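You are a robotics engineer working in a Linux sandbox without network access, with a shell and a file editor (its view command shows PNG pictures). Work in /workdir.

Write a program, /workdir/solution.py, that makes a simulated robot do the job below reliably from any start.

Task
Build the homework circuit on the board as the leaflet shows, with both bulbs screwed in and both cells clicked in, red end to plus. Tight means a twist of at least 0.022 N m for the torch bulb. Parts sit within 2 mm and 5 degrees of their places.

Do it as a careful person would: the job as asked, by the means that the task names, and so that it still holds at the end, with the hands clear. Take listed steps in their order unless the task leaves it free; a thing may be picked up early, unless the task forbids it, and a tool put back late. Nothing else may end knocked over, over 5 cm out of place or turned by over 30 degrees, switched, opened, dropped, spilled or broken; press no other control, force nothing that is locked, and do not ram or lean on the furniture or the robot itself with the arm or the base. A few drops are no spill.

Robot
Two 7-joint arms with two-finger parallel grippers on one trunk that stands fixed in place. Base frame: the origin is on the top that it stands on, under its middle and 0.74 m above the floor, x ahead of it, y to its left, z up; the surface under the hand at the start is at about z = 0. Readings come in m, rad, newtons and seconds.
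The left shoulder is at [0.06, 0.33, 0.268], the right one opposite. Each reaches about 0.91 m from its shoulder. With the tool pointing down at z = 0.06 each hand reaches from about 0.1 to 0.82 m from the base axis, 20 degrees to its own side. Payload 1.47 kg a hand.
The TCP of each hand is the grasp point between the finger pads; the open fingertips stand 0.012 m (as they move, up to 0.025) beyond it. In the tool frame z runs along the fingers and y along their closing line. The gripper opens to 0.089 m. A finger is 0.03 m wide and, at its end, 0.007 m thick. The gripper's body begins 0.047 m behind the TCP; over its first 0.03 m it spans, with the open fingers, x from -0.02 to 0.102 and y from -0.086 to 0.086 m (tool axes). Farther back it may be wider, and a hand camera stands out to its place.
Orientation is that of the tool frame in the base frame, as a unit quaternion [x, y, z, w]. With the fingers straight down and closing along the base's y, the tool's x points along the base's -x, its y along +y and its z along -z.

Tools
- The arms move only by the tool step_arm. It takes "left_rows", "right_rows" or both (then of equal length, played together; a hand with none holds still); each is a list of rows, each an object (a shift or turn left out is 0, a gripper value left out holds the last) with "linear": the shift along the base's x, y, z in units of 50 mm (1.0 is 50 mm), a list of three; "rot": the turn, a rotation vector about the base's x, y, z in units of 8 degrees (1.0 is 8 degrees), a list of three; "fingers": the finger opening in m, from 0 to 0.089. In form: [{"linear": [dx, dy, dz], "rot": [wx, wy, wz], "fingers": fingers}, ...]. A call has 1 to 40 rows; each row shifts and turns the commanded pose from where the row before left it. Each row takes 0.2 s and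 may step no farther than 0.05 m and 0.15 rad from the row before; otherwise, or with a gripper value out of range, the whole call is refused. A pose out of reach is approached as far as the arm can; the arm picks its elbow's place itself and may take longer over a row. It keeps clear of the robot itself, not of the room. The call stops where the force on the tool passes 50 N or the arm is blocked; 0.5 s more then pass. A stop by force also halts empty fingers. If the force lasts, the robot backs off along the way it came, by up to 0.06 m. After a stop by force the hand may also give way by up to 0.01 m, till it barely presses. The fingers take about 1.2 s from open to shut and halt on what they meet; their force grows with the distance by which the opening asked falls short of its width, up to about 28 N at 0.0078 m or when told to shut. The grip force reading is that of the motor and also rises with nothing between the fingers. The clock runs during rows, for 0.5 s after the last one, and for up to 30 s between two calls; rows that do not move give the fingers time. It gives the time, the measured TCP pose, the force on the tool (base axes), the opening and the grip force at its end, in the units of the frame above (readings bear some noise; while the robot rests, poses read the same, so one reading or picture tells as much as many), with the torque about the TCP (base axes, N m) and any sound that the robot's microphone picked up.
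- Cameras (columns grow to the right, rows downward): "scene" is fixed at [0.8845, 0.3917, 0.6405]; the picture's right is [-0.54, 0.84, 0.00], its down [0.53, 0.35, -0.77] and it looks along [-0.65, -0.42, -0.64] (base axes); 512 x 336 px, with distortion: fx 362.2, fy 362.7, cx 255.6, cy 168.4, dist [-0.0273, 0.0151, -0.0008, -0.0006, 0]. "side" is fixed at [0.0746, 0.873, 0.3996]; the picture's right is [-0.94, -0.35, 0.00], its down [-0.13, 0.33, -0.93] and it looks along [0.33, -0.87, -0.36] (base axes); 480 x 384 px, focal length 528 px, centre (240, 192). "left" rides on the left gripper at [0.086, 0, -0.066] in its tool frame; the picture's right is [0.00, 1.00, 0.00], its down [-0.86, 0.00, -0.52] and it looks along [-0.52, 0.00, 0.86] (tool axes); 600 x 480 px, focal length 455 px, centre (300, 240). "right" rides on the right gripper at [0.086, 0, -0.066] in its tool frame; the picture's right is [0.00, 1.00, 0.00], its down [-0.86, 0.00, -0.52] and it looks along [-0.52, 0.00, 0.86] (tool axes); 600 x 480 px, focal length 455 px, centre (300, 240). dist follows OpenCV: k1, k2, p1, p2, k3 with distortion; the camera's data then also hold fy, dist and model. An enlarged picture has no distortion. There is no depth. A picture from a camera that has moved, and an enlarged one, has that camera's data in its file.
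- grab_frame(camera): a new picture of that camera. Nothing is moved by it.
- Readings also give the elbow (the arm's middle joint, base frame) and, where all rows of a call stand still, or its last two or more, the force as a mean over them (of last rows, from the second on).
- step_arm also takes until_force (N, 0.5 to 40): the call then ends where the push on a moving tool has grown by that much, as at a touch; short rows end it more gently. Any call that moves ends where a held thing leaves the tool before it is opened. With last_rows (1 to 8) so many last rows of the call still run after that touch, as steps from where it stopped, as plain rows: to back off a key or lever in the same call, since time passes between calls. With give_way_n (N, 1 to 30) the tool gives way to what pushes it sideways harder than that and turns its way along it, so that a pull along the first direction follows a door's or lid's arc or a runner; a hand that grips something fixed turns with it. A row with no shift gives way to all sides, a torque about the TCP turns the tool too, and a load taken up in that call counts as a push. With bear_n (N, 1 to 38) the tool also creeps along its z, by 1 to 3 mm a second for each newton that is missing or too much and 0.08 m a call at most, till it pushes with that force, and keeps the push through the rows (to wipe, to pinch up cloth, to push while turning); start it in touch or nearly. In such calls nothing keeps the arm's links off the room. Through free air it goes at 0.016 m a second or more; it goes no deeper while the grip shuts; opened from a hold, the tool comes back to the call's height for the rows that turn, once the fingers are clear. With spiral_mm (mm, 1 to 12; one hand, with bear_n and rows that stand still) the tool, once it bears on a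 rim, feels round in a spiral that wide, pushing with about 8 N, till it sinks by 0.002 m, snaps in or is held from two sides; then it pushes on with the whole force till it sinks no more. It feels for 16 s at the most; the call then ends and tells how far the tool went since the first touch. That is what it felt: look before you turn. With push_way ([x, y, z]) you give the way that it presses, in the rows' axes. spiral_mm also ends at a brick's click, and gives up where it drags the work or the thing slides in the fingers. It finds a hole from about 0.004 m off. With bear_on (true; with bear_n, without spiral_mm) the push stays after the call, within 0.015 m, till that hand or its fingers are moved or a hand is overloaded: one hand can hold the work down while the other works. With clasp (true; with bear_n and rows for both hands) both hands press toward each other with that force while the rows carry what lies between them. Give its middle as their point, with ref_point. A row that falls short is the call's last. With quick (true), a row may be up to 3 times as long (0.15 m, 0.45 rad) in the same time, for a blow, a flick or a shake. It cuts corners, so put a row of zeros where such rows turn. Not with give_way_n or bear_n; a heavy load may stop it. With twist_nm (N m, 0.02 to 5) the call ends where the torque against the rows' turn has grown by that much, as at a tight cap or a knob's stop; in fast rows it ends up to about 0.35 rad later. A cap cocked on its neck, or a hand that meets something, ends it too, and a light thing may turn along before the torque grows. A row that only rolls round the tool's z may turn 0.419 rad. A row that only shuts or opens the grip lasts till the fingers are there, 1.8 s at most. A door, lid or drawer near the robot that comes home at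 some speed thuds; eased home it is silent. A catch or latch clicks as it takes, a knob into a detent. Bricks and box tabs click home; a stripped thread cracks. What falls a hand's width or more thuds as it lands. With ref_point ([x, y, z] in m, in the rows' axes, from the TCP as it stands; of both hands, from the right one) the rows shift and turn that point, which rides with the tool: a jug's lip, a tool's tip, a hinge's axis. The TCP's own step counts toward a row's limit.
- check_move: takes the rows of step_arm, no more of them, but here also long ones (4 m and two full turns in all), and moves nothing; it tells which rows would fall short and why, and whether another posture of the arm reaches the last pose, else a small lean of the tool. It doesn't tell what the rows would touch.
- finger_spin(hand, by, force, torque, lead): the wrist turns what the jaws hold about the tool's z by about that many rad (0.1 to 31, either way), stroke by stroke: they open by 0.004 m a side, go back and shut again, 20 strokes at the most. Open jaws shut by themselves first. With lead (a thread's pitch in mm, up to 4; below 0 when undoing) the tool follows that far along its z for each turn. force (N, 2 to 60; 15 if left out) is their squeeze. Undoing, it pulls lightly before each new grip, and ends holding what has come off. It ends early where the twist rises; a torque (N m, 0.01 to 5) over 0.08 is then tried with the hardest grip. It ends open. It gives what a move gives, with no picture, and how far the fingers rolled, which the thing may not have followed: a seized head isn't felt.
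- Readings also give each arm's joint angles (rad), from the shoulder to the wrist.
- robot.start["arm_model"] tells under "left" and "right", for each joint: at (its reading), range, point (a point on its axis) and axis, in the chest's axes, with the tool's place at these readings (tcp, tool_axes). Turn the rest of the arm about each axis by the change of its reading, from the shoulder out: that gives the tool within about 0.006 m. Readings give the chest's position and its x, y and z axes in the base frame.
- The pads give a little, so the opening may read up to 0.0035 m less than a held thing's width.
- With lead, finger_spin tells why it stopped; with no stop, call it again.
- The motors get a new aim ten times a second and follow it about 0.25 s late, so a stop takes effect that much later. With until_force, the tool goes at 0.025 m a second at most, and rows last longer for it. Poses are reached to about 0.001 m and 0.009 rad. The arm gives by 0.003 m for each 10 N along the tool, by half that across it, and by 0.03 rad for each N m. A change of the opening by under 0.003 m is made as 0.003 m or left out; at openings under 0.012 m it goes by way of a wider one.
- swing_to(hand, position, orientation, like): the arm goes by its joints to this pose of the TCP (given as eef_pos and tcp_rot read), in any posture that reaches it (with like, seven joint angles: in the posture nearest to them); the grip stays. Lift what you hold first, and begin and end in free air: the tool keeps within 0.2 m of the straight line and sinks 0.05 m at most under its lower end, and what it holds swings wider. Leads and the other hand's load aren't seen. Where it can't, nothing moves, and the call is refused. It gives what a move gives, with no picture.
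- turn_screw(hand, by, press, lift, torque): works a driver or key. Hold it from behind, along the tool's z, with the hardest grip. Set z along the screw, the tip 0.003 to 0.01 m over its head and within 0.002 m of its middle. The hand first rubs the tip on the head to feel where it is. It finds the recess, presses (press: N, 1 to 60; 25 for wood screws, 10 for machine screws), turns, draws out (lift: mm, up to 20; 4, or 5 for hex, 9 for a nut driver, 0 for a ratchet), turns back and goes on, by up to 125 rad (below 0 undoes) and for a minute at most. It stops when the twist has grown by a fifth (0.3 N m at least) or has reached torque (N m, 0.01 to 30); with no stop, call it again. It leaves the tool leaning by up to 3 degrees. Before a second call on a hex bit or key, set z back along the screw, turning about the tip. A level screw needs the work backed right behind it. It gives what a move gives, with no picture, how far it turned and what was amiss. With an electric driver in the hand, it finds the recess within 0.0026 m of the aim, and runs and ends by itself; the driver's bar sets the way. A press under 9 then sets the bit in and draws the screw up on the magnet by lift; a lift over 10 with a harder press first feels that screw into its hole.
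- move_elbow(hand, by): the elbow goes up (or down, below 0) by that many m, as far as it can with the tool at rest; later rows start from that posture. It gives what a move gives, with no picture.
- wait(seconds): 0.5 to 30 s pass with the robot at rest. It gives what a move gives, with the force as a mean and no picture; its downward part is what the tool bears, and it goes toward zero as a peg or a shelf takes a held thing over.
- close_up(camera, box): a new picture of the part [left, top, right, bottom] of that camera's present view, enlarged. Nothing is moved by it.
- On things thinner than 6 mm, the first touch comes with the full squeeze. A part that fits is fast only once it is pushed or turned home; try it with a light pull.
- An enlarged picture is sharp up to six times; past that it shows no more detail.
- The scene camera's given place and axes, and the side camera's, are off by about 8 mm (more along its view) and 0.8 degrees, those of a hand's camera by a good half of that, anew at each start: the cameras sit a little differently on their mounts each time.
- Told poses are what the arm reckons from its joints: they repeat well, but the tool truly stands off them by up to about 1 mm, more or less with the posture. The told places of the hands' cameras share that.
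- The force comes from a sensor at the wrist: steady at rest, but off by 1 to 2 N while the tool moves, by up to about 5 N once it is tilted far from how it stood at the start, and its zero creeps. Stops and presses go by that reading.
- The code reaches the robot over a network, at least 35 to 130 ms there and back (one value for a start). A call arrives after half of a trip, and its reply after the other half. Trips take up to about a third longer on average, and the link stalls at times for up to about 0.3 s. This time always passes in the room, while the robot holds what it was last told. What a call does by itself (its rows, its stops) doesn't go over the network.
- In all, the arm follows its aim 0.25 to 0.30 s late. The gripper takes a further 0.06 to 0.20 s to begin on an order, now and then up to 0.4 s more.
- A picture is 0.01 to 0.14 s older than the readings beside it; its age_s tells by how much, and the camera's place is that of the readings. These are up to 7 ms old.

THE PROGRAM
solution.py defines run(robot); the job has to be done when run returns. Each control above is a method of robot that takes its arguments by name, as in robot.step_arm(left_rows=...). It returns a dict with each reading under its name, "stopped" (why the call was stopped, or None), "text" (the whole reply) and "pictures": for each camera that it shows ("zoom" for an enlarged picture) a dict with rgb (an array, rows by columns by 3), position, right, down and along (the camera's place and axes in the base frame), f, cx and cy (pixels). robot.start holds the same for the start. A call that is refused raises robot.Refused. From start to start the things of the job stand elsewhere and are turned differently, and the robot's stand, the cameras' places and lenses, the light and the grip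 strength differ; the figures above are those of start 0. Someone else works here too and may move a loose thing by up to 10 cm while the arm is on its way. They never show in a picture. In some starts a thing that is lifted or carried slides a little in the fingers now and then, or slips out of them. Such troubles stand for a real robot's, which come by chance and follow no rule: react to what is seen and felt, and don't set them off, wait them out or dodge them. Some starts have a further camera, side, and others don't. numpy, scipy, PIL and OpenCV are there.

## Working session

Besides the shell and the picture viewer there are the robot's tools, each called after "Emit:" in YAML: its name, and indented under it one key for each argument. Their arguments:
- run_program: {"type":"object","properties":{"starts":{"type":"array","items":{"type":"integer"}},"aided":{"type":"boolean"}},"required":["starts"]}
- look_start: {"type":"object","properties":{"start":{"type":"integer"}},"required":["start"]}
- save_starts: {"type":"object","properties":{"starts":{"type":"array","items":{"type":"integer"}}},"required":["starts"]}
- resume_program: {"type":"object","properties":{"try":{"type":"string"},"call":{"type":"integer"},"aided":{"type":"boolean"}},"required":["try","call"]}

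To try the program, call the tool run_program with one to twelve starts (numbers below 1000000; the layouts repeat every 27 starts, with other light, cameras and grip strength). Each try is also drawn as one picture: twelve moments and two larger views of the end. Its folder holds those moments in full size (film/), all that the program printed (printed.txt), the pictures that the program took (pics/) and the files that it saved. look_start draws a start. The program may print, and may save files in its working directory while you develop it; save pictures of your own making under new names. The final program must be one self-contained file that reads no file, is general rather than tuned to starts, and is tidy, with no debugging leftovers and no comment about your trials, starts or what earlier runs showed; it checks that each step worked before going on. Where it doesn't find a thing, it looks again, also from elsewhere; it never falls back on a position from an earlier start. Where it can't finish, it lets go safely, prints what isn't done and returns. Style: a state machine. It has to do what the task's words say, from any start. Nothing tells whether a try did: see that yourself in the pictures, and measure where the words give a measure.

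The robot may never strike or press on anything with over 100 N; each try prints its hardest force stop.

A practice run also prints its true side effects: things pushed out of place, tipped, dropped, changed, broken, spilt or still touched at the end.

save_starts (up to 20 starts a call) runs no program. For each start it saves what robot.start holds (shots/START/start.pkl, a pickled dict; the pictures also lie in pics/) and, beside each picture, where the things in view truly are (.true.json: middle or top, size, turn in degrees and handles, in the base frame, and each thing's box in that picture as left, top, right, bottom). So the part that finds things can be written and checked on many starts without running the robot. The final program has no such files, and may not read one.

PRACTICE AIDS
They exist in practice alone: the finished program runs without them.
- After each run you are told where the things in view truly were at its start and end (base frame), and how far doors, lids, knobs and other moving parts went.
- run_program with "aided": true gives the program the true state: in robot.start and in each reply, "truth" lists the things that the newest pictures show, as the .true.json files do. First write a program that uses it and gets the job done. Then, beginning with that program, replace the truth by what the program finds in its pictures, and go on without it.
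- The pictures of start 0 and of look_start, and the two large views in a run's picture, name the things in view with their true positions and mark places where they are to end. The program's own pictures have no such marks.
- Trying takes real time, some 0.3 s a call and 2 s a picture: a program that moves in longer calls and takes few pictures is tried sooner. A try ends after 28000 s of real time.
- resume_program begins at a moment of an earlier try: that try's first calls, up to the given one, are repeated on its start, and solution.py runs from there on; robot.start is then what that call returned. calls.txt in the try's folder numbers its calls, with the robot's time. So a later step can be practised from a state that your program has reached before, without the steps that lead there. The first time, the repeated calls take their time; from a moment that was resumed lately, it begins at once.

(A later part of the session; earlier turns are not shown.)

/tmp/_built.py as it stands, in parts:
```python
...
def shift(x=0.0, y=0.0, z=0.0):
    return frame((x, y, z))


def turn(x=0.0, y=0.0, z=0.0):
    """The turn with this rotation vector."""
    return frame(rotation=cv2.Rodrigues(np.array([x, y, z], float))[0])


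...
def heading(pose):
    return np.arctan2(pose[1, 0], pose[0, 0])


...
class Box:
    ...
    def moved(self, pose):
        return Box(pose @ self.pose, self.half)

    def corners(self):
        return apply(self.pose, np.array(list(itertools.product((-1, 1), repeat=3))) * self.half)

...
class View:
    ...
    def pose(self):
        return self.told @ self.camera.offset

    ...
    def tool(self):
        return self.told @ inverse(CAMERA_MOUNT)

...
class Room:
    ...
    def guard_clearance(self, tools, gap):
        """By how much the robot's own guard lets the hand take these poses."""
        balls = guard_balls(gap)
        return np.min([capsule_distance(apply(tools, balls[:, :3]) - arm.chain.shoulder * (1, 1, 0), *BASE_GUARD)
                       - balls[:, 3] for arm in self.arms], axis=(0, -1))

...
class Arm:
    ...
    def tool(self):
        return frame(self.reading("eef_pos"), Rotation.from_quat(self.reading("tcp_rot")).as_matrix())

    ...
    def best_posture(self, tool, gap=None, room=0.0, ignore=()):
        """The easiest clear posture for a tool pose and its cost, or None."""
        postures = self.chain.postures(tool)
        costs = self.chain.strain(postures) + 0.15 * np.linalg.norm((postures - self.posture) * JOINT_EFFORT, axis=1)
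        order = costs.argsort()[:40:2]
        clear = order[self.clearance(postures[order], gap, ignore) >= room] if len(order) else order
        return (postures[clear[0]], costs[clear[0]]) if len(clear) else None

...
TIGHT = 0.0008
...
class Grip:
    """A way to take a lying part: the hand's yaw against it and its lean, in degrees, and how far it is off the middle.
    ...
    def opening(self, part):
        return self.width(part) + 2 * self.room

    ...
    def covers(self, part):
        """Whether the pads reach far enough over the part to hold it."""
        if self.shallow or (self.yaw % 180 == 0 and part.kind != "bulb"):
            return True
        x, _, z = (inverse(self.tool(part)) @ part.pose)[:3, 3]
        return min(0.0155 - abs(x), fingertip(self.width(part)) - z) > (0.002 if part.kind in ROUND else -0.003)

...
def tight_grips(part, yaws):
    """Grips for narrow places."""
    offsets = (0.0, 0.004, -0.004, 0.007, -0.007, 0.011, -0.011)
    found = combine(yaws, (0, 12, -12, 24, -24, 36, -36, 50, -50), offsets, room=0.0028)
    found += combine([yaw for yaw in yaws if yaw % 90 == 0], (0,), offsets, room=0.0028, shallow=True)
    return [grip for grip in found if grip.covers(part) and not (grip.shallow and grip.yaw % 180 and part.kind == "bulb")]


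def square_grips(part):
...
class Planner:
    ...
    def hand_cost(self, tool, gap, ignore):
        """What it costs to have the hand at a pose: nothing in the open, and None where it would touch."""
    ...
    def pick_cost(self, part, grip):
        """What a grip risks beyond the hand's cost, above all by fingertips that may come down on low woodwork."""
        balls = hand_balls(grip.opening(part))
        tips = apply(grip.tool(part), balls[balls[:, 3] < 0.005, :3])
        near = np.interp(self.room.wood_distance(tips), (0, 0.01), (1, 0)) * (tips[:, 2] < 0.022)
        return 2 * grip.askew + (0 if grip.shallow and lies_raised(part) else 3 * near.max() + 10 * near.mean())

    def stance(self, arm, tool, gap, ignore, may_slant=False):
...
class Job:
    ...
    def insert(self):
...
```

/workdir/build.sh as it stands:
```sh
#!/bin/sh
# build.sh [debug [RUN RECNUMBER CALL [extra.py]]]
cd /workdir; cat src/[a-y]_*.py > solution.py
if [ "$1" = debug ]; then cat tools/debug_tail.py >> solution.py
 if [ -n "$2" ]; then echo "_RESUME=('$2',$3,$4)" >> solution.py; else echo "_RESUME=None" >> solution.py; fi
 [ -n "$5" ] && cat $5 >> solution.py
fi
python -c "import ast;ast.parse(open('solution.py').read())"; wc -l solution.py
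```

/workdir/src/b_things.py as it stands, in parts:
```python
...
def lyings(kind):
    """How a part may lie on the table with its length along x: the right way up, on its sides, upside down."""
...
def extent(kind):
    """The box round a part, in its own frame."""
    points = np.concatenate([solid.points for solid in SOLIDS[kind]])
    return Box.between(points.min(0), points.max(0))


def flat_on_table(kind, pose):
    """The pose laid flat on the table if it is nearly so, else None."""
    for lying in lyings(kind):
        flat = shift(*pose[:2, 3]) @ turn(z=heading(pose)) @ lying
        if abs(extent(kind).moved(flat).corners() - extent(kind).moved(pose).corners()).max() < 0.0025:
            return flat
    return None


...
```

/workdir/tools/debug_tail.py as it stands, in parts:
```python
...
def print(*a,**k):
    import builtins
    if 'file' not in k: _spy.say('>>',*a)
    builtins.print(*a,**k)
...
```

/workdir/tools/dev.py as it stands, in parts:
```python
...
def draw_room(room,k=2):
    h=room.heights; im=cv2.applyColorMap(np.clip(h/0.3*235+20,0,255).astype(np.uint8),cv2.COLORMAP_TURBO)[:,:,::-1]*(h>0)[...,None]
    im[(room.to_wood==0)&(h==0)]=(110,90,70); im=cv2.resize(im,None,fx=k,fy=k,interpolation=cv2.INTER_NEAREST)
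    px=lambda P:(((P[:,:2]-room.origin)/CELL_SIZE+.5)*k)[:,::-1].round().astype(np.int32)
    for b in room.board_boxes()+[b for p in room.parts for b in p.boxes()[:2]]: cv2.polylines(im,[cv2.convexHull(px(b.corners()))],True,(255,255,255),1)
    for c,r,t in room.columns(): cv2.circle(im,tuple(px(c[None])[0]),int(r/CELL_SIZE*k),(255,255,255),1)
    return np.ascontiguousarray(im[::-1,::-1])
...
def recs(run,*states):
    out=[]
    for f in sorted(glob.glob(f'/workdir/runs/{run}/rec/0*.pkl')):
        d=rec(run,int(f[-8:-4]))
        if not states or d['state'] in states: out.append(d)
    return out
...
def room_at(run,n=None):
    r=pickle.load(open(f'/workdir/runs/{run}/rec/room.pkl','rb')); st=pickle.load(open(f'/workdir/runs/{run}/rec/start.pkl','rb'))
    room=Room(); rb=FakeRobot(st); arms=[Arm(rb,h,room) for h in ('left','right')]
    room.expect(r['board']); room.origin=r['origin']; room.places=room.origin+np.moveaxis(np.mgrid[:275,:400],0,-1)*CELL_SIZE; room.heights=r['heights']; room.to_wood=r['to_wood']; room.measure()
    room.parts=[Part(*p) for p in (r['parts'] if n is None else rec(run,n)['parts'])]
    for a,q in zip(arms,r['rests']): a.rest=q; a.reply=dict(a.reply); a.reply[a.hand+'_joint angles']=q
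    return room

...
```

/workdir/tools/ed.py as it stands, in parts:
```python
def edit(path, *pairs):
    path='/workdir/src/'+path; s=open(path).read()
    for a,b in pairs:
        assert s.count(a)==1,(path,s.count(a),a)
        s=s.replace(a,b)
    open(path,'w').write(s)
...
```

```bash
cd /workdir && cat src/k_job.py; cat tools/debug_tail.py; cat tools/planall.py; cat tools/lg.sh
```

```text
# ---------------------------------------------------------------------------------------------------------------------
# The job
# ---------------------------------------------------------------------------------------------------------------------

START_HEIGHT = 0.36
ABOVE_SEAT = 0.015
TOUCH = 4.0
CELL_PUSHES = (20.0, 40.0)
BULB_TWIST = 0.06
BULB_PITCH_MM = 1.8
MOST_SETBACKS = 14
RAISED_SPREAD = np.array([0.004, 0.004, 0.0005, 0.002, 0.01, 0.15])


def load_balls(kind, hold):
    """Balls that cover a held part, in the tool frame."""
    span = extent(kind)
    radius = span.half[1:].max()
    centres = [(x, 0, 0) for x in np.linspace(-1, 1, 5) * (span.half[0] - 0.7 * radius)]
    return np.insert(apply(hold @ span.pose, centres), 3, radius, axis=1)


class Job:
    """A state machine: each state is a method that returns the next state, or raises Trouble to get to recover."""

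    def __init__(self, robot):
        self.room = Room()
        self.arms = [Arm(robot, hand, self.room) for hand in ("left", "right")]
        self.scout = Scout(robot, self.room)
        self.planner = Planner(self.room)
        self.slots = circuit()
        self.slot = self.move = self.hold = self.seat = self.last_seen = None
        self.surveyed = False
        self.setbacks = self.misses = self.inspections = 0

    def run(self):
        state = self.get_bearings
        while state:
            try:
                state = state()
            except Trouble as trouble:
                print(f"{state.__name__}: {trouble}")
                self.setbacks += 1
                state = self.recover if self.setbacks < 2 * MOST_SETBACKS else None
        for slot in self.slots:
            if not slot.done:
                print(f"not done: {slot}")

    @property
    def arm(self):
        return self.room.busy

    def loose(self):
        placed = [slot.part for slot in self.slots]
        return [part for part in self.room.parts if part not in placed]

    def lose(self, part):
        """Forgets where a part is, and begins the search for it there."""
        if part in self.room.parts:
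            self.room.parts.remove(part)
        if self.slot.part is part:
            self.slot.part = None
        self.last_seen = part.pose[:3, 3] * (1, 1, 0)
        self.setbacks += 1
        return self.search

    def holds(self):
        return self.arm.gap > self.move.grip.least_width(self.move.part) - 0.004

    def let_go(self, pose):
        arm, part = self.arm, self.move.part
        arm.set_fingers(self.move.grip.opening(part))
        part.pose, self.hold, arm.load = pose, None, NO_LOAD
        self.room.parts.append(part)
        arm.back_off(self.move.place.way)

    def above_seat(self):
        return (self.arm.tool @ self.hold)[2, 3] - self.seat[2, 3]

    def is_home(self, slot, views):
        height = self.scout.height_in(slot, views)
        return height is not None and height < 0.0025

    def hover_over(self, place, gap, yaws):
        """Takes the fingers straight above a place on the slot's part, and gives the tool pose at that place."""
        found = self.planner.from_above(place, gap, yaws, self.slot.part)
        if found is None:
            raise Trouble(f"no hand gets to {self.slot} from above")
        arm, stance = found
        arm.set_fingers(gap)
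        with self.planner.attempt(stance.tool):
            arm.travel(stance.hover)
        return stance.tool

    # States: finding out what is where

    def get_bearings(self):
        for arm in self.arms:
            aside = 0.08 * np.sign(arm.chain.shoulder[1]) * (self.setbacks > 0)
            if not arm.line(shift(y=aside, z=max(START_HEIGHT - arm.tool[2, 3], 0)) @ arm.aim, stride=0.03):
                raise Trouble(f"the {arm.hand} arm did not rise")
            arm.rest = arm.posture
        board = self.scout.rough_board()
        if board is None:
            raise Trouble("no camera shows the board")
        self.room.expect(board)
        for arm in self.arms:
            arm.find_rest()
        return self.survey

    def survey(self):
        views = self.scout.calibrate_from_afar() + self.scout.sweep(0)
        self.room.carve(views)
        self.scout.calibrate_closely()
        self.scout.complete(views, 1, fallen=False)
        self.room.expect(self.room.board)
        self.room.carve(views)
        self.surveyed, self.setbacks = True, 0
        return self.choose

    def search(self):
        slot, views = self.slot, self.scout.circle(self.last_seen)
        if slot.part is None and slot.kind in self.scout.missing() and self.scout.height_in(slot, views) is not None:
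            slot.part = Part(slot.kind, shift(z=slot.entry) @ self.room.board @ slot.pose)
            self.room.parts.append(slot.part)
        if not self.scout.complete(views, 0, fallen=True):
            print(f"not found: {', '.join(self.scout.missing())}")
            self.setbacks += 4
        return self.choose

    def choose(self):
        waiting = [slot for slot in self.slots if not slot.done]
        if self.setbacks >= MOST_SETBACKS:
            return self.finish
        if not waiting:
            return self.inspect
        for self.slot in (slot for slot in waiting if slot.step == waiting[0].step):
            if self.slot.part:
                return self.fasten()
            self.move = self.planner.plan([part for part in self.loose() if part.kind == self.slot.kind], self.slot)
            if self.move:
                return self.approach
        return self.make_room

    def make_room(self):
        """Takes a neighbour away from a part that no hand gets at, or else looks at that part afresh."""
        print(f"there is no way yet to fill {self.slot}")
        self.setbacks += 1
        wanted = [part for part in self.loose() if part.kind == self.slot.kind]
        for part, other in itertools.product(wanted, self.loose()):
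            if other is not part and np.linalg.norm((other.pose - part.pose)[:3, 3]) < 0.07:
                slot = next(slot for slot in self.slots if slot.kind == other.kind and not slot.part)
                self.move = self.planner.relocation(other, slot)[0]
                if self.move:
                    return self.approach
        if wanted:
            return self.lose(wanted[0])
        self.last_seen = self.room.board[:3, 3]
        return self.search

    # States: moving a part

    def approach(self):
        arm, part, grip = self.move.arm, self.move.part, self.move.grip
        arm.set_fingers(grip.opening(part))
        with self.planner.attempt(self.move.pick.tool):
            arm.travel(self.move.pick.hover)
        spread = RAISED_SPREAD if flat_on_table(part.kind, part.pose) is None else flat_spread(part.pose)
        pose = self.scout.part_in(arm.look(), part, part.pose, spread)
        if pose is None:
            print(f"the {part.kind} is not where it was")
            return self.lose(part)
        part.pose = pose
        if self.planner.stance(arm, grip.tool(part), grip.opening(part), (part,), may_slant=True) is None:
            raise Trouble(f"there is no room for the fingers at the {part.kind}")
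        return self.grasp

    def grasp(self):
        arm, part, grip = self.arm, self.move.part, self.move.grip
        tool, way = grip.tool(part), self.move.pick.way
        down = arm.line(shift(*way) @ tool, stride=0.005) and arm.lower(tool, TOUCH)
        if not down and close_to(arm.tool, tool, 0.0015, 3 * DEG):
            down = arm.lift(0.0007)
        if down:
            arm.set_fingers(grip.least_width(part) - (0.006 if part.kind == "bulb" else 0.012))
        if not (down and self.holds() and arm.gap < grip.width(part) + 0.001):
            print(f"the fingers did not get hold of the {part.kind}")
            self.planner.failures.append(tool)
            arm.set_fingers(grip.opening(part))
            arm.back_off(way)
            return self.lose(part)
        self.hold = inverse(tool) @ part.pose
        self.hold[[0, 2], 3] = (inverse(arm.look().tool) @ part.pose)[[0, 2], 3]
        self.room.parts.remove(part)
        arm.load, self.misses = load_balls(part.kind, self.hold), 0
        if not (arm.back_off(way) and self.holds()):
            raise Trouble(f"the {part.kind} did not come up: {arm.reply['stopped']}")
        return self.carry

    def carry(self):
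        self.arm.travel(self.move.place.hover)
        if not self.holds():
            raise Trouble(f"the {self.move.part.kind} has left the fingers")
        return self.align if self.move.slot else self.lay_down

    def lay_down(self):
        arm, part = self.arm, self.move.part
        tool = self.move.goal @ inverse(self.hold)
        if arm.lower(shift(z=0.01) @ tool, TOUCH):
            arm.lower(shift(z=-0.004) @ tool, TOUCH, stride=0.001)
        if not self.holds() or arm.tool[2, 3] > tool[2, 3] + 0.012:
            raise Trouble(f"the {part.kind} did not get down to the table")
        self.let_go(self.move.goal)
        if self.move.grip.askew:
            return self.lose(part)
        self.setbacks += 1
        return self.choose

    def align(self):
        arm, kind, gripped = self.arm, self.move.part.kind, self.hold
        on_board = inverse(self.room.board) @ self.move.goal
        for height in (ABOVE_SEAT + 0.005, ABOVE_SEAT):
            view = arm.look()
            self.hold = hold_in(view, kind, gripped)
            fit = self.scout.board_in(view, [Part(kind, view.tool @ self.hold)])
            self.seat = (fit.pose if fit else self.room.board) @ on_board
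            goal = shift(z=height + self.slot.entry) @ self.seat @ inverse(self.hold)
            if not arm.lower(goal if height > ABOVE_SEAT else goal @ inverse(view.tool) @ arm.aim, TOUCH):
                raise Trouble(f"the {kind} did not get above its place: {arm.reply['stopped']}")
        return self.insert

    def insert(self):
        arm, part, slot = self.arm, self.move.part, self.slot
        arm.lower(shift(z=-ABOVE_SEAT - 0.003) @ arm.aim, TOUCH, stride=0.001)
        if self.holds() and self.above_seat() > slot.entry + 0.002:
            arm.step([{}] * 3, bear_n=6, spiral_mm=4 + self.misses, push_way=[0, 0, -1])
            arm.aim = arm.tool
            if slot.entry and self.above_seat() < slot.entry - 0.003:
                raise Trouble(f"the {part.kind} went down beside its place")
        if not self.holds() or self.above_seat() > slot.entry + 0.002:
            raise Trouble(f"the {part.kind} did not go into its place")
        slot.part = part
        self.let_go(shift(z=slot.entry) @ self.move.goal)
        return self.fasten()

    # States: making a part fast and checking it

    def fasten(self):
        return {"cell": self.press, "bulb": self.screw}.get(self.slot.kind, self.check)

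    def press(self):
        cell, seat = self.slot.part, self.room.board @ self.slot.pose
        tool = self.hover_over(seat[:3, 3] + (0, 0, CELL_RADIUS), 0.0, heading(seat) + np.array([0, np.pi]))
        arm = self.arm
        if arm.lower(shift(z=self.slot.entry + 0.005) @ tool, TOUCH):
            for push in CELL_PUSHES:
                arm.lower(shift(z=-0.016) @ tool, push, stride=0.001)
                if "snap" in arm.reply["text"]:
                    break
        height = (arm.tool - tool)[2, 3]
        arm.lift(HOVER - height)
        arm.set_fingers(0.03)
        if abs(height) > self.slot.entry / 2:
            print("the cell did not click in")
            return self.lose(cell)
        cell.pose = seat
        return self.check

    def screw(self):
        bulb, seat = self.slot.part, self.room.board @ self.slot.pose
        tool = self.hover_over(bulb.pose[:3, 3] - (0, 0, 0.004), 2 * (GLASS_RADIUS + FINGER_ROOM),
                               np.arange(0, 360, 20) * DEG)
        arm = self.arm
        if not arm.lower(tool, TOUCH):
            print("the fingers did not get round the bulb")
            arm.rise()
            return self.lose(bulb)
        stopped = None
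        for _ in range(2):
            stopped = stopped or arm.call("finger_spin", hand=arm.hand, by=16, force=20, torque=BULB_TWIST,
                                          lead=BULB_PITCH_MM)
        arm.aim = arm.tool
        arm.lift(HOVER)
        if "twist" not in (stopped or ""):
            print(f"the bulb did not get tight: {stopped}")
            return self.lose(bulb)
        bulb.pose = seat
        return self.check

    def check(self):
        slot = self.slot
        if self.is_home(slot, [self.arm.look()]) or self.is_home(slot, self.scout.circle(slot.part.pose[:3, 3])):
            slot.done, self.setbacks = True, 0
            return self.choose
        print(f"{slot} does not sit right")
        return self.lose(slot.part)

    def inspect(self):
        """Looks the whole circuit over, and takes up again what is no longer in its place."""
        self.inspections += 1
        views = self.scout.circle(self.room.board[:3, 3])
        for slot in self.slots:
            slot.done = self.is_home(slot, views)
        return self.finish if self.inspections > 2 or all(slot.done for slot in self.slots) else self.choose

    # States: mishaps and the end

    def recover(self):
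        if not self.surveyed:
            self.room.busy = None
            return self.get_bearings if self.setbacks < 4 else None
        if self.hold is None:
            if self.arm:
                self.arm.rise()
            return self.choose
        arm, part = self.arm, self.move.part
        if not self.holds():
            part.pose, self.hold, arm.load = arm.tool @ self.hold, None, NO_LOAD
            arm.rise()
            return self.lose(part)
        arm.lift(0.03 * (arm.tool[2, 3] < AMONG_PARTS))
        self.misses += 1
        return self.carry if self.misses < 2 else self.put_aside if self.misses < 6 else self.let_down

    def put_aside(self):
        """Takes a held part to a free spot, or else back to where it came from, to be gripped anew."""
        move = self.move
        self.planner.failures.append(move.place.tool)
        back = Move(move.arm, move.part, move.grip, move.pick, move.part.pose, move.pick)
        picks = [(move.arm, move.grip, move.pick)]
        self.move = self.planner.by_way_of_table(move.part, self.slot, picks, [lying_of(move.part)])[0] or back
        return self.carry

    def let_down(self):
        """Sets a held part down below the hand, when it can be taken nowhere else."""
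        self.arm.lower(shift(z=-self.arm.tool[2, 3]) @ self.arm.aim, TOUCH, stride=0.01)
        self.let_go(self.arm.tool @ self.hold)
        return self.lose(self.move.part)

    def finish(self):
        for arm in self.arms:
            arm.park()


def run(robot):
    Job(robot).run()


# ---- DEBUG ----
import pickle as _pk, time as _tm, os as _os
_KIND={'blue link':'link','red switch block':'switch','green resistor block':'resistor','yellow bulb holder':'holder','red-tipped cell':'cell','torch bulb':'bulb'}
class _Spy:
    def __init__(s,robot):
        s.r=robot; s.start=robot.start; s.Refused=robot.Refused; s.n=0; s.job=None; s.state=''; s.log=open('log.txt','w',buffering=1); s.t0=_tm.time(); s.truth=None; s.pics=0
        _os.makedirs('rec',exist_ok=True); _pk.dump(dict(robot.start),open('rec/start.pkl','wb'))
    def say(s,*a): print(*a,file=s.log)
    def __getattr__(s,name):
        def f(**k):
            s.n+=1
            try: r=getattr(s.r,name)(**k)
            except s.Refused as e:
                s.say(s.n,name,'REFUSED',e,{a:np.round(b,3).tolist() for a,b in k.items() if a in('position','like')},'from',s.job.arm.posture.tolist(),'self',_selfroom(s.job.arm,k['like']) if 'like' in k else '')
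                s.n-=1; raise
            j=s.job
            if name=='check_move': s.say(s.n,name,r['text'][:20],r['text'][-150:]); return r
            if name in('grab_frame','close_up'):
                s.truth=r.get('truth'); s.pics+=1
                m=j.move
                _pk.dump(dict(n=s.n,state=s.state,cam=k['camera'],pic=list(r['pictures'].values())[0],truth=s.truth,hold=j.hold,board=j.room.board,
                    cams={a.hand:(a.camera.offset,a.camera.gains) for a in j.arms},gaps={a.hand:a.gap for a in j.arms},tools={a.hand:a.tool for a in j.arms},aims={a.hand:a.aim for a in j.arms},postures={a.hand:a.posture for a in j.arms},
                    parts=[(p.kind,p.pose) for p in j.room.parts],part=m and (m.part.kind,m.part.pose),goal=m and m.goal,grip=m and tuple(vars(m.grip).values())),open('rec/%04d.pkl'%s.n,'wb'))
                s.say(s.n,name,k['camera'])
            else:
                h=k.get('hand') or ('left' if 'left_rows' in k else 'right')
                o={a:b for a,b in k.items() if a not in('hand','position','orientation','like','left_rows','right_rows')}
                heard=[l for l in r['text'].split('\n') if l.startswith('heard') or 'since the first' in l or 'rolled' in l or 'strokes' in l]
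                if name=='swing_to':
                    sr=_selfroom(j.arm,k['like']); dq=abs(r[h+'_joint angles']-np.array(k['like'])).max()
                    if min(sr)<0.018 or dq>0.1: s.say(s.n,'swing',h[0],np.round(k['position'],3),'self',sr,'dq %.2f'%dq)
                if name!='swing_to' or r['stopped'] or heard:
                    s.say(s.n,name,h[0],len(k.get(h+'_rows',())),o or '',np.round(r[h+'_eef_pos'],4).tolist(),'F',np.round(r[h+'_contact_force'],1).tolist(),'gap',r[h+'_finger_gap'],r[h+'_gripper_force'],r['stopped'] or '',*heard)
            return r
        return f
def _selfroom(arm,q):
    c,r=arm.chain.balls(np.array([q]),hand_balls(arm.gap)); c=c[0]
    d=np.linalg.norm(c[LOWER_ARM,None]-c[UPPER_ARM],axis=-1)-r[LOWER_ARM,None]-r[UPPER_ARM]
    return [round(float(x),3) for x in (arm.room.fixed_clearance(c[8:],r[8:]).min(),d.min())]
def print(*a,**k):
    import builtins
    if 'file' not in k: _spy.say('>>',*a)
    builtins.print(*a,**k)
def _true(kind,near):
    t=_spy.truth
    c=[x for x in (t or []) if _KIND.get(x['name'])==kind]
    return min(c,key=lambda x:np.linalg.norm(np.array(x['centre'])-near),default=None)
def _wrap_state(name):
    g=getattr(Job,name)
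    def f(self):
        _spy.state=name; m=self.move
        _spy.say('==',name,'t=%.0f'%(_tm.time()-_spy.t0),*([m.part.kind,m.arm.hand,m.grip,'slot' if m.slot else 'TABLE','cost %.1f'%m.cost,np.round(m.part.pose[:3,3],3),'->',np.round(m.goal[:3,3],3)] if name=='approach' else []))
        if name=='choose' and not _os.path.exists('rec/room.pkl'): _dump_room(self)
        return g(self)
    f.__name__=name; setattr(Job,name,f)
for _n in 'get_bearings survey choose approach search grasp carry lay_down align insert check screw recover finish inspect put_aside press make_room let_down'.split():
    if hasattr(Job,_n): _wrap_state(_n)
_fp=fit_part
def fit_part(kind,views,pose,*a,**k):
    fit=_fp(kind,views,pose,*a,**k)
    if _spy.state not in('survey','search','inspect'):
        d=inverse(pose)@fit.pose; t=_true(kind,fit.pose[:3,3])
        _spy.say('   part',kind,'hits %d/%d sure %.2f'%(fit.hits()[0],fit.edges[0].sought,sureness(kind,fit,*a[2:3])[0]),'moved',np.round(d[:3,3]*1000,1),np.round(rotation_vector(d)/DEG,1),*(['err',np.round((fit.pose[:3,3]-t['centre']+(0,0,{'switch':.0055,'resistor':.0033,'holder':.005}.get(kind,0)))*1000,1),'yaw %.1f/%s'%(heading(fit.pose)/DEG,t['yaw'])] if t else []))
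    return fit
_fb=fit_board
def fit_board(view,pose,*a,**k):
    fit=_fb(view,pose,*a,**k); d=inverse(pose)@fit.pose
    if _spy.state not in('inspect',): _spy.say('   board share %.2f n %d'%(fit.share,fit.edges[0].sought),'moved',np.round(d[:3,3]*1000,1),np.round(rotation_vector(d)/DEG,2))
    return fit
_cal=calibrate
def calibrate(fits):
    b=_cal(fits); _spy.say('   calibrated',np.round(b[:3,3],4),round(heading(b)/DEG,2),[(np.round(a.camera.offset[:3,3]*1000,1),np.round(rotation_vector(a.camera.offset)/DEG,2)) for a in _spy.job.arms],np.round([np.median(abs(f.edges[0].misses(b))) for f in fits],1)); return b
def _dump_room(job): _pk.dump(dict(heights=job.room.heights,to_wood=job.room.to_wood,origin=job.room.origin,board=job.room.board,parts=[(p.kind,p.pose) for p in job.room.parts],rests=[a.rest for a in job.arms]),open('rec/room.pkl','wb'))
_hi=Scout.height_in
def _height_in(self,slot,views):
    h=_hi(self,slot,views); _spy.say('   height',slot.kind,h and round(h*1000,1)); return h
Scout.height_in=_height_in
def run(robot):
    global _spy
    _spy=_Spy(robot)
    if _RESUME:
        base='/workdir/runs/%s/rec/'%_RESUME[0]; ld=lambda f:_pk.load(open(base+f,'rb')); _spy.start=ld('start.pkl'); _pk.dump(_spy.start,open('rec/start.pkl','wb'))
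    job=_spy.job=Job(_spy)
    if _RESUME:
        r=ld('room.pkl'); d=ld('%04d.pkl'%_RESUME[1]); room=job.room; room.expect(r['board']); room.heights=r['heights']; room.to_wood=r['to_wood']; room.measure()
        room.parts=[Part(*p) for p in d['parts']]; job.surveyed=True; _spy.n=_RESUME[2]
        for a,q in zip(job.arms,r['rests']):
            a.rest=q; a.reply=robot.start if a.hand+'_eef_pos' in robot.start else robot.wait(seconds=0.5); a.aim=a.tool; a.camera.offset,a.camera.gains=d['cams'][a.hand]
            if abs(a.posture-q).max()>0.1: room.busy=a
        for sl in job.slots:
            for p in room.parts:
                if p.kind==sl.kind and np.linalg.norm(p.pose[:3,3]-(room.board@sl.pose)[:3,3])<0.006: sl.part=p; sl.done=True
        job.get_bearings=_START(job) if '_START' in globals() else job.choose
    try: job.run()
    finally:
        _dump_room(job)
    print('real %.0f s, %d calls, %d pictures'%(_tm.time()-_spy.t0,_spy.n,_spy.pics))
import sys; sys.path.insert(0,'/workdir/tools')
from dev import *
def show(m): return 'NONE' if m is None else '%s%s(%d,%d,%.0f%s)%.1f'%('' if m.slot else 'T:',m.arm.hand[0],m.grip.yaw,m.grip.lean,m.grip.offset*1000,'s'*m.grip.shallow,m.cost)
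for run in sys.argv[1:]:
    n=recs(run,'approach')[0]['n']; room=room_at(run,n); P=Planner(room); slots=circuit(); t=time.time(); o=[]
    for sl in slots:
        for k in range(4):
            loose=[p for p in room.parts if p.kind==sl.kind and p not in [s.part for s in slots]]
            t1=time.time(); m=P.plan(loose,sl)
            if m is None or not m.slot or m.cost>3: o.append(sl.kind[:4]+' '+show(m)+('' if time.time()-t1<5 else '[%.0fs]'%(time.time()-t1)))
            if m is None: break
            m.part.pose=m.goal
            if m.slot: sl.part=m.part; break
    print(run,'%.0fs'%(time.time()-t),'; '.join(o),flush=True)
#!/bin/sh
# lg.sh run from to : short log
sed -n "${2:-1},${3:-9999}p" /workdir/runs/$1/log.txt | grep -v "^[0-9]* grab_frame\|step_arm . [12]  " | sed "s/step_arm //; s/'until_force'/uf/; s/; the commanded pose.*row's line[^h]*//; s/stopped in row/STOP/; s/(left hand): //; s/(right hand): //; s/the force on the tool changed by as much as was asked/force/; s/Grip(yaw=/G(/; s/lean=//; s/offset=//; s/, shallow=False//; s/False/F/g; s/True/T/g" | cut -c1-${W:-200}
```

```bash
cd /workdir && ./build.sh debug && nproc && (for r in 017_start1 017_start2 017_start3 017_start4 017_start5 017_start6 017_start7 017_start8 017_start9 017_start10 017_start11 017_start12 023_start28 023_start29 023_start31 023_start32 023_start37 023_start40 023_start41 023_start42; do echo $r; done | xargs -P 4 -n 1 sh -c 'OMP_NUM_THREADS=1 timeout 500 python tools/planall.py $0' ) 2>&1 | cut -c1-260; ls runs
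```

```text
2115 solution.py
2
017_start2 21s swit r(0,-15,0)3.6; hold T:l(270,-30,0)2.0; link l(180,-30,0)3.9; bulb T:l(0,0,0)0.7
017_start3 26s cell r(0,0,0)4.4; bulb T:l(180,30,0)3.0; bulb T:l(270,0,0)1.0[9s]
017_start4 37s cell r(0,0,6)3.0; cell T:l(270,30,0)1.4[8s]; bulb T:l(180,0,0)0.6[9s]; bulb T:r(0,0,-7s)2.5[9s]
017_start1 72s swit l(0,30,0)3.2; hold T:l(90,-24,-11)4.3[30s]; cell l(0,0,0)4.2[11s]; bulb l(180,60,0)3.5; bulb T:r(180,0,0)0.7
017_start5 57s link T:r(90,24,-11)3.6[7s]; cell T:r(0,-15,-6)2.3; bulb T:l(300,0,7)3.4[9s]; bulb T:r(225,-12,0)6.1[24s]
017_start7 45s link l(0,-30,0)3.1; link T:r(90,-30,0)1.8; cell r(180,0,0)4.5[6s]; bulb T:r(180,0,-9)2.2[6s]; bulb T:r(45,0,11)3.9[20s]
017_start6 73s hold T:l(270,-15,0)1.4; link r(0,-30,0)3.2; cell T:l(90,15,0)1.3[7s]; cell T:r(0,-30,-14)4.1[5s]; bulb T:l(0,-15,0)2.1[8s]; bulb T:r(0,36,0)3.7[29s]
017_start8 30s bulb T:l(0,0,-9)1.4
017_start10 40s link l(0,30,6)3.9; cell T:r(90,0,0)1.1[6s]; bulb T:l(45,-12,-4)5.9[16s]; bulb T:l(270,0,11)1.4[6s]
017_start11 27s cell T:l(270,-15,0)1.3[5s]; bulb T:l(0,0,0)0.7; bulb T:l(270,-30,0)3.1[7s]
017_start9 53s hold T:l(270,-24,-11)2.7[7s]; link T:r(90,-15,0)1.7; link T:r(0,-30,-14)4.0[8s]; cell T:l(180,30,0)2.8[6s]; cell T:l(90,0,0)0.9; bulb T:l(0,0,0)0.7[6s]; bulb T:r(0,0,11s)4.7[8s]
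017_start12 38s hold l(180,-30,6)4.5[7s]; link l(180,-15,-6)3.8; link T:r(0,50,7)2.0[7s]; cell r(0,0,0)4.5[6s]; bulb r(180,50,0)3.5; bulb T:l(90,-15,0)5.6[7s]
023_start29 25s swit r(0,-15,0)3.7; hold T:l(270,-30,0)2.5; link NONE; bulb T:l(0,0,0)0.7[5s]
023_start31 51s cell r(0,0,6)3.2; cell T:l(270,30,0)1.4[8s]; bulb T:l(0,0,0)0.7[10s]; bulb T:r(0,0,0s)2.4[20s]
023_start28 61s swit l(0,30,0)3.2; hold T:l(90,-24,-11)4.4[27s]; cell l(0,0,0)4.3[8s]; bulb l(180,60,0)3.5; bulb T:r(180,0,0)0.7
023_start32 46s link T:r(270,0,6)3.9; cell r(0,0,-6)3.5; bulb T:l(300,0,7)3.5[7s]; bulb T:r(210,-12,0)6.5[24s]
023_start37 42s link l(0,30,6)3.9; cell T:r(270,0,6)1.3; bulb T:l(60,-12,-7)5.7[15s]; bulb T:l(270,0,11)1.4[6s]
023_start40 29s cell r(0,0,0)3.5; cell T:l(90,15,0)1.3; bulb T:r(0,0,-9)3.0; bulb T:l(90,30,0)2.6[11s]
023_start41 32s link T:l(270,0,11)1.4; cell T:l(0,-30,0)3.9; bulb l(180,50,0)4.0[10s]; bulb T:l(0,30,0)4.0
023_start42 32s cell T:l(0,-30,6)3.2; bulb T:l(270,-15,0)2.7[12s]; bulb T:r(0,0,0s)2.0[9s]
003_start0
004_start0
005_start0
006_start0
007_start0
008_start0
009_start0
010_start0
011_start0
012_start0
013_start1
013_start14
013_start15
013_start17
013_start23
013_start3
013_start4
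013_start9
014_start0
014_start9
015_start0
015_start1
015_start4
015_start9
016_start9
017_start1
017_start10
017_start11
017_start12
017_start2
017_start3
017_start4
017_start5
017_start6
017_start7
017_start8
017_start9
018_start0
019_start1
020_start1
021_start4
022_start0
023_start28
023_start29
023_start31
023_start32
023_start37
023_start40
023_start41
023_start42
024_start1
```

```bash
cd /workdir && cat tools/dev.py && grep -n "approach\|>>" runs/023_start29/log.txt | cut -c1-200
```

```text
import glob, pickle, time, json, os, sys
_src=''.join(open(f).read() for f in sorted(glob.glob('/workdir/src/[a-y]_*.py')))
open('/tmp/_built.py','w').write(_src)
exec(compile(_src,'/tmp/_built.py','exec'))
np.set_printoptions(precision=3,suppress=True,linewidth=200)
def start_of(st): return pickle.load(open(f'/workdir/shots/{st}/start.pkl','rb'))
def sheet(ims,cols,path='/workdir/viz/a.png',scale=1):
    h=max(i.shape[0] for i in ims); w=max(i.shape[1] for i in ims); rows=-(-len(ims)//cols)
    out=np.zeros((rows*h,cols*w,3),np.uint8)
    for k,i in enumerate(ims):
        if i.ndim==2: i=np.dstack([i]*3)
        out[k//cols*h:k//cols*h+i.shape[0],k%cols*w:k%cols*w+i.shape[1]]=np.clip(i,0,255)
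    if scale!=1: out=cv2.resize(out,None,fx=scale,fy=scale,interpolation=cv2.INTER_AREA if scale<1 else cv2.INTER_NEAREST)
    cv2.imwrite(path,out[:,:,::-1])
SURV=[f for f in sorted(glob.glob('/workdir/runs/01[2-9]_*/survey.pkl'))]
def load_survey(f,cal=True):
    d=pickle.load(open(f,'rb')); cams={'left':Camera(),'right':Camera()}
    d['views']=[View(r['pic'],cams[r['hand']],r['gap']) for r in d['rec']]; d['cams']=cams; d['name']=f.split('/')[-2]
    tr={}
    for r in d['rec']:
        t=r['truth']
        for x in (t if isinstance(t,list) else t['things'] if t else []): tr[x['name'],tuple(x['centre'])]=x
    d['truth']=list(tr.values())
    if cal:
        c=f.replace('survey.pkl','cal.pkl')
        if os.path.exists(c) and cal!='redo':
            d['board'],o=pickle.load(open(c,'rb'))
            for h in cams: cams[h].offset,cams[h].gains=o[h]
        else:
            o=calibrate(d['views'],d['B']); d['board']=o[0] if isinstance(o,tuple) else o; d['found']=o
            pickle.dump((d['board'],{h:(cams[h].offset,cams[h].gains) for h in cams}),open(c,'wb'))
    return d
KIND={'blue link':'link','red switch block':'switch','green resistor block':'resistor','yellow bulb holder':'holder','red-tipped cell':'cell','torch bulb':'bulb'}
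def truth_pose(t):
    k=KIND[t['name']]; c=np.array(t['centre'],float)
    if k in('cell','bulb'): return shift(*c)@turn(z=t['yaw']*DEG)
    return shift(c[0],c[1],c[2]-t['size'][2]/2+0.008)@turn(z=t['yaw']*DEG)
def draw_fit(fit,i=0,size=360,pad=0.25,pts=None):
    e=fit.edges[i]; v=e.view; p=v.project(apply(fit.pose,e.points if pts is None else pts))
    if not len(p): p=v.project(fit.pose[None,:3,3])+[[-30,-30],[30,30]]
    c=(p.min(0)+p.max(0))/2; r=np.ptp(p,axis=0).max()*(0.5+pad)+3; k=size/(2*r)
    im=cv2.warpAffine(v.rgb,np.array([[k,0,-(c[0]-r)*k],[0,k,-(c[1]-r)*k]]),(size,size),flags=cv2.INTER_CUBIC)
    im=(255*(im/255)**0.7).astype(np.uint8)
    p=v.project(apply(fit.pose,e.points)); m=e.misses(fit.pose)
    for a,n,mm in zip(p,e.normals,m):
        A=((a-c+r)*k*16).astype(int); Bq=((a-n*mm-c+r)*k*16).astype(int)
        cv2.line(im,tuple(A),tuple(Bq),(255,0,255),1,cv2.LINE_AA,4); cv2.circle(im,tuple(A),16,(0,255,0) if abs(mm)<1.3 else (255,255,255),-1,cv2.LINE_AA,4)
    cv2.putText(im,'%.2f'%fit.share,(2,14),0,0.5,(255,255,0),1)
    return im
class FakeRobot:
    class Refused(Exception): pass
    def __init__(s,start): s.start=start
def draw_room(room,k=2):
    h=room.heights; im=cv2.applyColorMap(np.clip(h/0.3*235+20,0,255).astype(np.uint8),cv2.COLORMAP_TURBO)[:,:,::-1]*(h>0)[...,None]
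    im[(room.to_wood==0)&(h==0)]=(110,90,70); im=cv2.resize(im,None,fx=k,fy=k,interpolation=cv2.INTER_NEAREST)
    px=lambda P:(((P[:,:2]-room.origin)/CELL_SIZE+.5)*k)[:,::-1].round().astype(np.int32)
    for b in room.board_boxes()+[b for p in room.parts for b in p.boxes()[:2]]: cv2.polylines(im,[cv2.convexHull(px(b.corners()))],True,(255,255,255),1)
    for c,r,t in room.columns(): cv2.circle(im,tuple(px(c[None])[0]),int(r/CELL_SIZE*k),(255,255,255),1)
    return np.ascontiguousarray(im[::-1,::-1])
def room_of(f):
    d=load_survey(f); room=Room(); rb=FakeRobot(d['start']); arms=[Arm(rb,h,room) for h in ('left','right')]
    room.expect(d['board']); room.parts=[Part(*a) for a in pickle.load(open(f.replace('survey.pkl','parts.pkl'),'rb'))][:13]
    room.carve(d['views']); return d,room
def rec(run,n):
    d=pickle.load(open(f'/workdir/runs/{run}/rec/{n:04d}.pkl','rb')); h=d['cam']
    d['view']=View(d['pic'],Camera(*d['cams'][h]),d['gaps'][h]) if h in d['cams'] else View(d['pic'],Camera()); return d
def recs(run,*states):
    out=[]
    for f in sorted(glob.glob(f'/workdir/runs/{run}/rec/0*.pkl')):
        d=rec(run,int(f[-8:-4]))
        if not states or d['state'] in states: out.append(d)
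    return out
def crop(view,centre,r,size=400,gamma=0.7):
    c=view.project(np.asarray(centre)); k=size/(2*r)
    im=cv2.warpAffine(view.rgb,np.array([[k,0,-(c[0]-r)*k],[0,k,-(c[1]-r)*k]]),(size,size),flags=cv2.INTER_CUBIC)
    return (255*(im/255)**gamma).astype(np.uint8),(lambda P:(view.project(P)-c+r)*k)
def room_at(run,n=None):
    r=pickle.load(open(f'/workdir/runs/{run}/rec/room.pkl','rb')); st=pickle.load(open(f'/workdir/runs/{run}/rec/start.pkl','rb'))
    room=Room(); rb=FakeRobot(st); arms=[Arm(rb,h,room) for h in ('left','right')]
    room.expect(r['board']); room.origin=r['origin']; room.places=room.origin+np.moveaxis(np.mgrid[:275,:400],0,-1)*CELL_SIZE; room.heights=r['heights']; room.to_wood=r['to_wood']; room.measure()
    room.parts=[Part(*p) for p in (r['parts'] if n is None else rec(run,n)['parts'])]
    for a,q in zip(arms,r['rests']): a.rest=q; a.reply=dict(a.reply); a.reply[a.hand+'_joint angles']=q
    return room

def surveys(extra=()):
    """(name, views, truth) for all surveys at hand"""
    for f in SURV:
        if '013' in f:
            d=load_survey(f); yield d['name'],d['views'],d['truth']
    for run in extra:
        R=[r for r in recs(run,'survey')]; cams=recs(run,'approach')[0]['cams']; cams={h:Camera(*c) for h,c in cams.items()}
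        V=[View(r['pic'],cams[r['cam']],r['gaps'][r['cam']]) for r in R]; tr={}
        for r in R:
            for x in r['truth'] or []: tr[x['name'],tuple(x['centre'])]=x
        yield run,[v for v in V if v.eye[2]>0.3],list(tr.values())
57:== approach t=133 switch right Grip(yaw=0, lean=-15, offset=0.0, shallow=False) slot cost 3.6 [ 0.558 -0.282  0.008] -> [ 0.386 -0.05   0.02 ]
62:>> the switch is not where it was
74:== approach t=155 switch right Grip(yaw=180, lean=0, offset=0.0, shallow=False) slot cost 1.9 [ 0.505 -0.281  0.008] -> [ 0.386 -0.05   0.02 ]
111:== approach t=194 resistor right Grip(yaw=0, lean=0, offset=0.0, shallow=False) slot cost 0.4 [0.388 0.232 0.008] -> [ 0.281 -0.015  0.02 ]
146:== approach t=225 holder left Grip(yaw=0, lean=15, offset=0.0, shallow=False) slot cost 1.4 [ 0.262 -0.347  0.008] -> [0.316 0.02  0.02 ]
182:== approach t=283 holder left Grip(yaw=270, lean=-30, offset=0.0, shallow=False) TABLE cost 2.3 [ 0.155 -0.253  0.008] -> [ 0.26  -0.16   0.008]
205:== approach t=322 holder left Grip(yaw=180, lean=0, offset=0.0, shallow=False) slot cost 1.1 [ 0.26  -0.16   0.008] -> [0.246 0.02  0.02 ]
242:== approach t=382 link left Grip(yaw=0, lean=0, offset=0.0, shallow=False) slot cost 0.5 [0.455 0.194 0.008] -> [0.351 0.125 0.02 ]
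278:== approach t=425 link right Grip(yaw=180, lean=0, offset=0.0, shallow=False) slot cost 0.8 [0.147 0.031 0.008] -> [0.316 0.09  0.02 ]
314:== approach t=479 link right Grip(yaw=180, lean=-15, offset=0.0, shallow=False) slot cost 1.3 [0.21  0.213 0.008] -> [0.281 0.055 0.02 ]
350:== approach t=548 link right Grip(yaw=0, lean=-15, offset=0.0, shallow=False) slot cost 1.5 [0.111 0.207 0.008] -> [ 0.316 -0.05   0.02 ]
387:== approach t=592 link right Grip(yaw=45, lean=50, offset=0.007, shallow=False) TABLE cost 5.5 [0.017 0.222 0.005] -> [0.16  0.06  0.008]
421:== approach t=662 link left Grip(yaw=180, lean=0, offset=0.0, shallow=False) slot cost 0.9 [0.152 0.051 0.008] -> [ 0.351 -0.085  0.02 ]
456:== approach t=705 cell left Grip(yaw=0, lean=0, offset=0.0, shallow=False) slot cost 1.1 [ 0.309 -0.187  0.007] -> [0.386 0.02  0.023]
511:== approach t=778 cell left Grip(yaw=0, lean=0, offset=0.0, shallow=False) slot cost 1.3 [ 0.174 -0.142  0.007] -> [0.386 0.09  0.023]
570:== approach t=905 bulb left Grip(yaw=180, lean=50, offset=0.0, shallow=False) slot cost 2.2 [0.461 0.081 0.007] -> [0.316 0.02  0.048]
611:== approach t=1041 bulb left Grip(yaw=180, lean=0, offset=0.0, shallow=False) TABLE cost 0.7 [ 0.302 -0.249  0.007] -> [ 0.3   -0.16   0.007]
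631:== approach t=1078 bulb right Grip(yaw=180, lean=50, offset=0.0, shallow=False) slot cost 2.6 [ 0.3   -0.16   0.007] -> [0.246 0.02  0.048]
696:>> real 1236 s, 628 calls, 118 pictures
```

```bash
cd /workdir && cat > /tmp/t.py <<'E'
import sys; sys.path.insert(0,'/workdir/tools')
from dev import *
run='023_start29'
R=recs(run,'approach'); n=[r['n'] for r in R if r['grip'][0]==45][0]
room=room_at(run,n); P=Planner(room)
part=min(room.parts,key=lambda p:np.linalg.norm(p.pose[:2,3]-(0.017,0.222)))
print(part.kind,part.pose, [a.chain.shoulder for a in room.arms])
g=Grip(45,50,0.007); print(g.covers(part), P.hand_cost(g.tool(part),g.opening(part),(part,)), room.guard_clearance(g.tool(part),g.opening(part)))
gs=tight_grips(part,range(0,360,15))+square_grips(part)
ok=[(P.hand_cost(g.tool(part),g.opening(part),(part,)),g) for g in gs]; ok=[o for o in ok if o[0] is not None]
print(len(gs),len(ok))
for c,g in sorted(ok,key=lambda o:o[0])[:20]:
    print(round(c,2),g,round(P.pick_cost(part,g),2),[bool(a.best_posture(g.tool(part),g.opening(part),TIGHT,(part,))) for a in room.arms],[bool(P.stance(a,g.tool(part),g.opening(part),(part,),True)) for a in room.arms])
cv2.imwrite('viz/a.png',draw_room(room,3)[:,:,::-1])
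E
python /tmp/t.py
```

```text
link [[ 0.085  0.996 -0.005  0.017]
 [-0.996  0.085  0.005  0.222]
 [ 0.006  0.005  1.     0.005]
 [ 0.     0.     0.     1.   ]] [array([0.06 , 0.33 , 0.268]), array([ 0.06 , -0.33 ,  0.268])]
True 0.7420624689711821 0.009715676147472927
1520 0
```

View /workdir/viz/a.png

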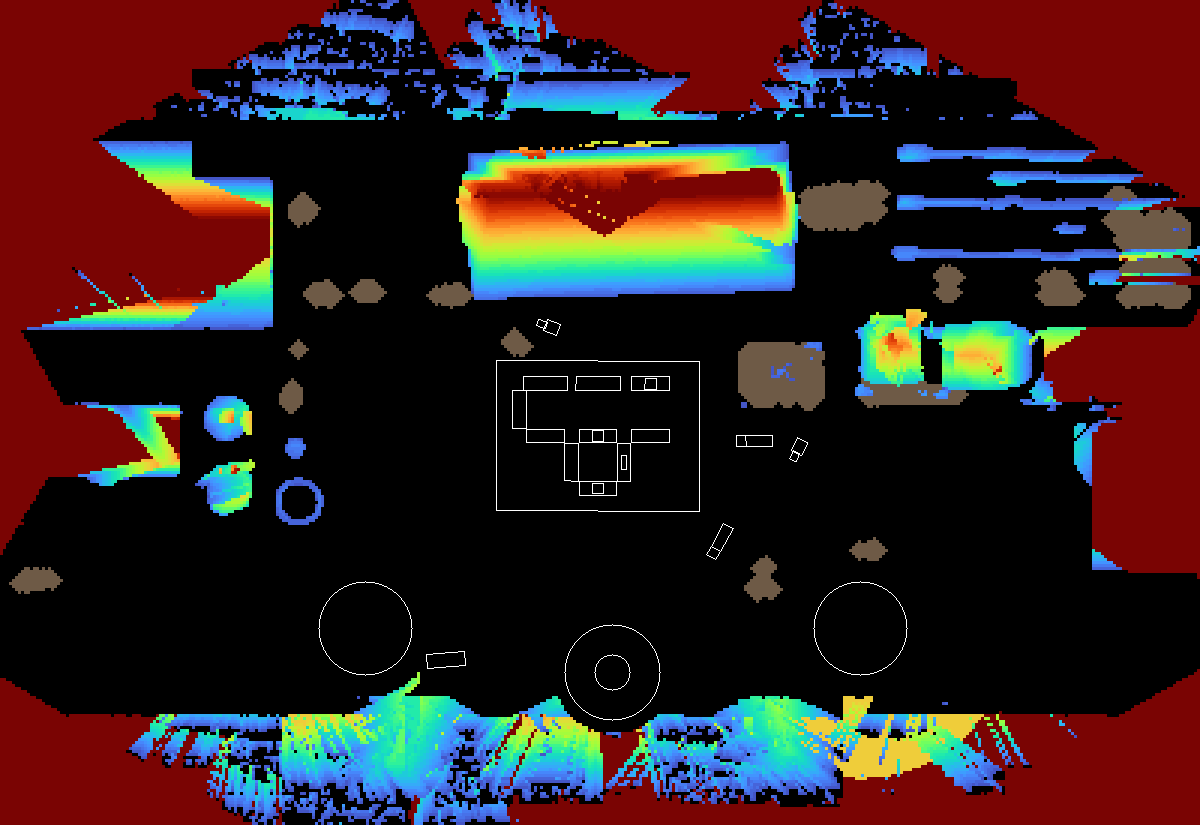

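```bash
cd /workdir && python - <<'E'
import sys; sys.path.insert(0,'tools')
from ed import *
edit('src/b_things.py',('''    """The pose laid flat on the table if it is nearly so, else None."""
    for lying in lyings(kind):
        flat = shift(*pose[:2, 3]) @ turn(z=heading(pose)) @ lying
        if abs(extent(kind).moved(flat).corners() - extent(kind).moved(pose).corners()).max() < 0.0025:
            return flat
''','''    """The pose laid flat on the table if it is nearly so or even lower, else None."""
    for lying in lyings(kind):
        flat = shift(*pose[:2, 3]) @ turn(z=heading(pose)) @ lying
        raised = shift(z=max((flat - pose)[2, 3], 0)) @ pose
        if abs(extent(kind).moved(flat).corners() - extent(kind).moved(raised).corners()).max() < 0.0025:
            return flat
'''))
E
cat tools/ed.py; ./build.sh debug
```

```text
def edit(path, *pairs):
    path='/workdir/src/'+path; s=open(path).read()
    for a,b in pairs:
        assert s.count(a)==1,(path,s.count(a),a)
        s=s.replace(a,b)
    open(path,'w').write(s)
def between(path,a,b,new):
    path='/workdir/src/'+path; s=open(path).read(); i=s.index(a); j=s.index(b,i) if b else len(s); open(path,'w').write(s[:i]+new+s[j:])
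2115 solution.pyTraceback (most recent call last):
  File "<stdin>", line 3, in <module>
  File "/workdir/tools/ed.py", line 2, in edit
    path='/workdir/src/'+path; s=open(path).read()
                                 ~~~~^^^^^^
FileNotFoundError: [Errno 2] No such file or directory: '/workdir/src/src/b_things.py'
```

```bash
cd /workdir && python - <<'E'
import sys; sys.path.insert(0,'tools')
from ed import *
edit('b_things.py',('''    """The pose laid flat on the table if it is nearly so, else None."""
    for lying in lyings(kind):
        flat = shift(*pose[:2, 3]) @ turn(z=heading(pose)) @ lying
        if abs(extent(kind).moved(flat).corners() - extent(kind).moved(pose).corners()).max() < 0.0025:
            return flat
''','''    """The pose laid flat on the table if it is nearly so or even lower, else None."""
    for lying in lyings(kind):
        flat = shift(*pose[:2, 3]) @ turn(z=heading(pose)) @ lying
        raised = shift(z=max((flat - pose)[2, 3], 0)) @ pose
        if abs(extent(kind).moved(flat).corners() - extent(kind).moved(raised).corners()).max() < 0.0025:
            return flat
'''))
E
./build.sh debug
```

```text
2116 solution.py
```

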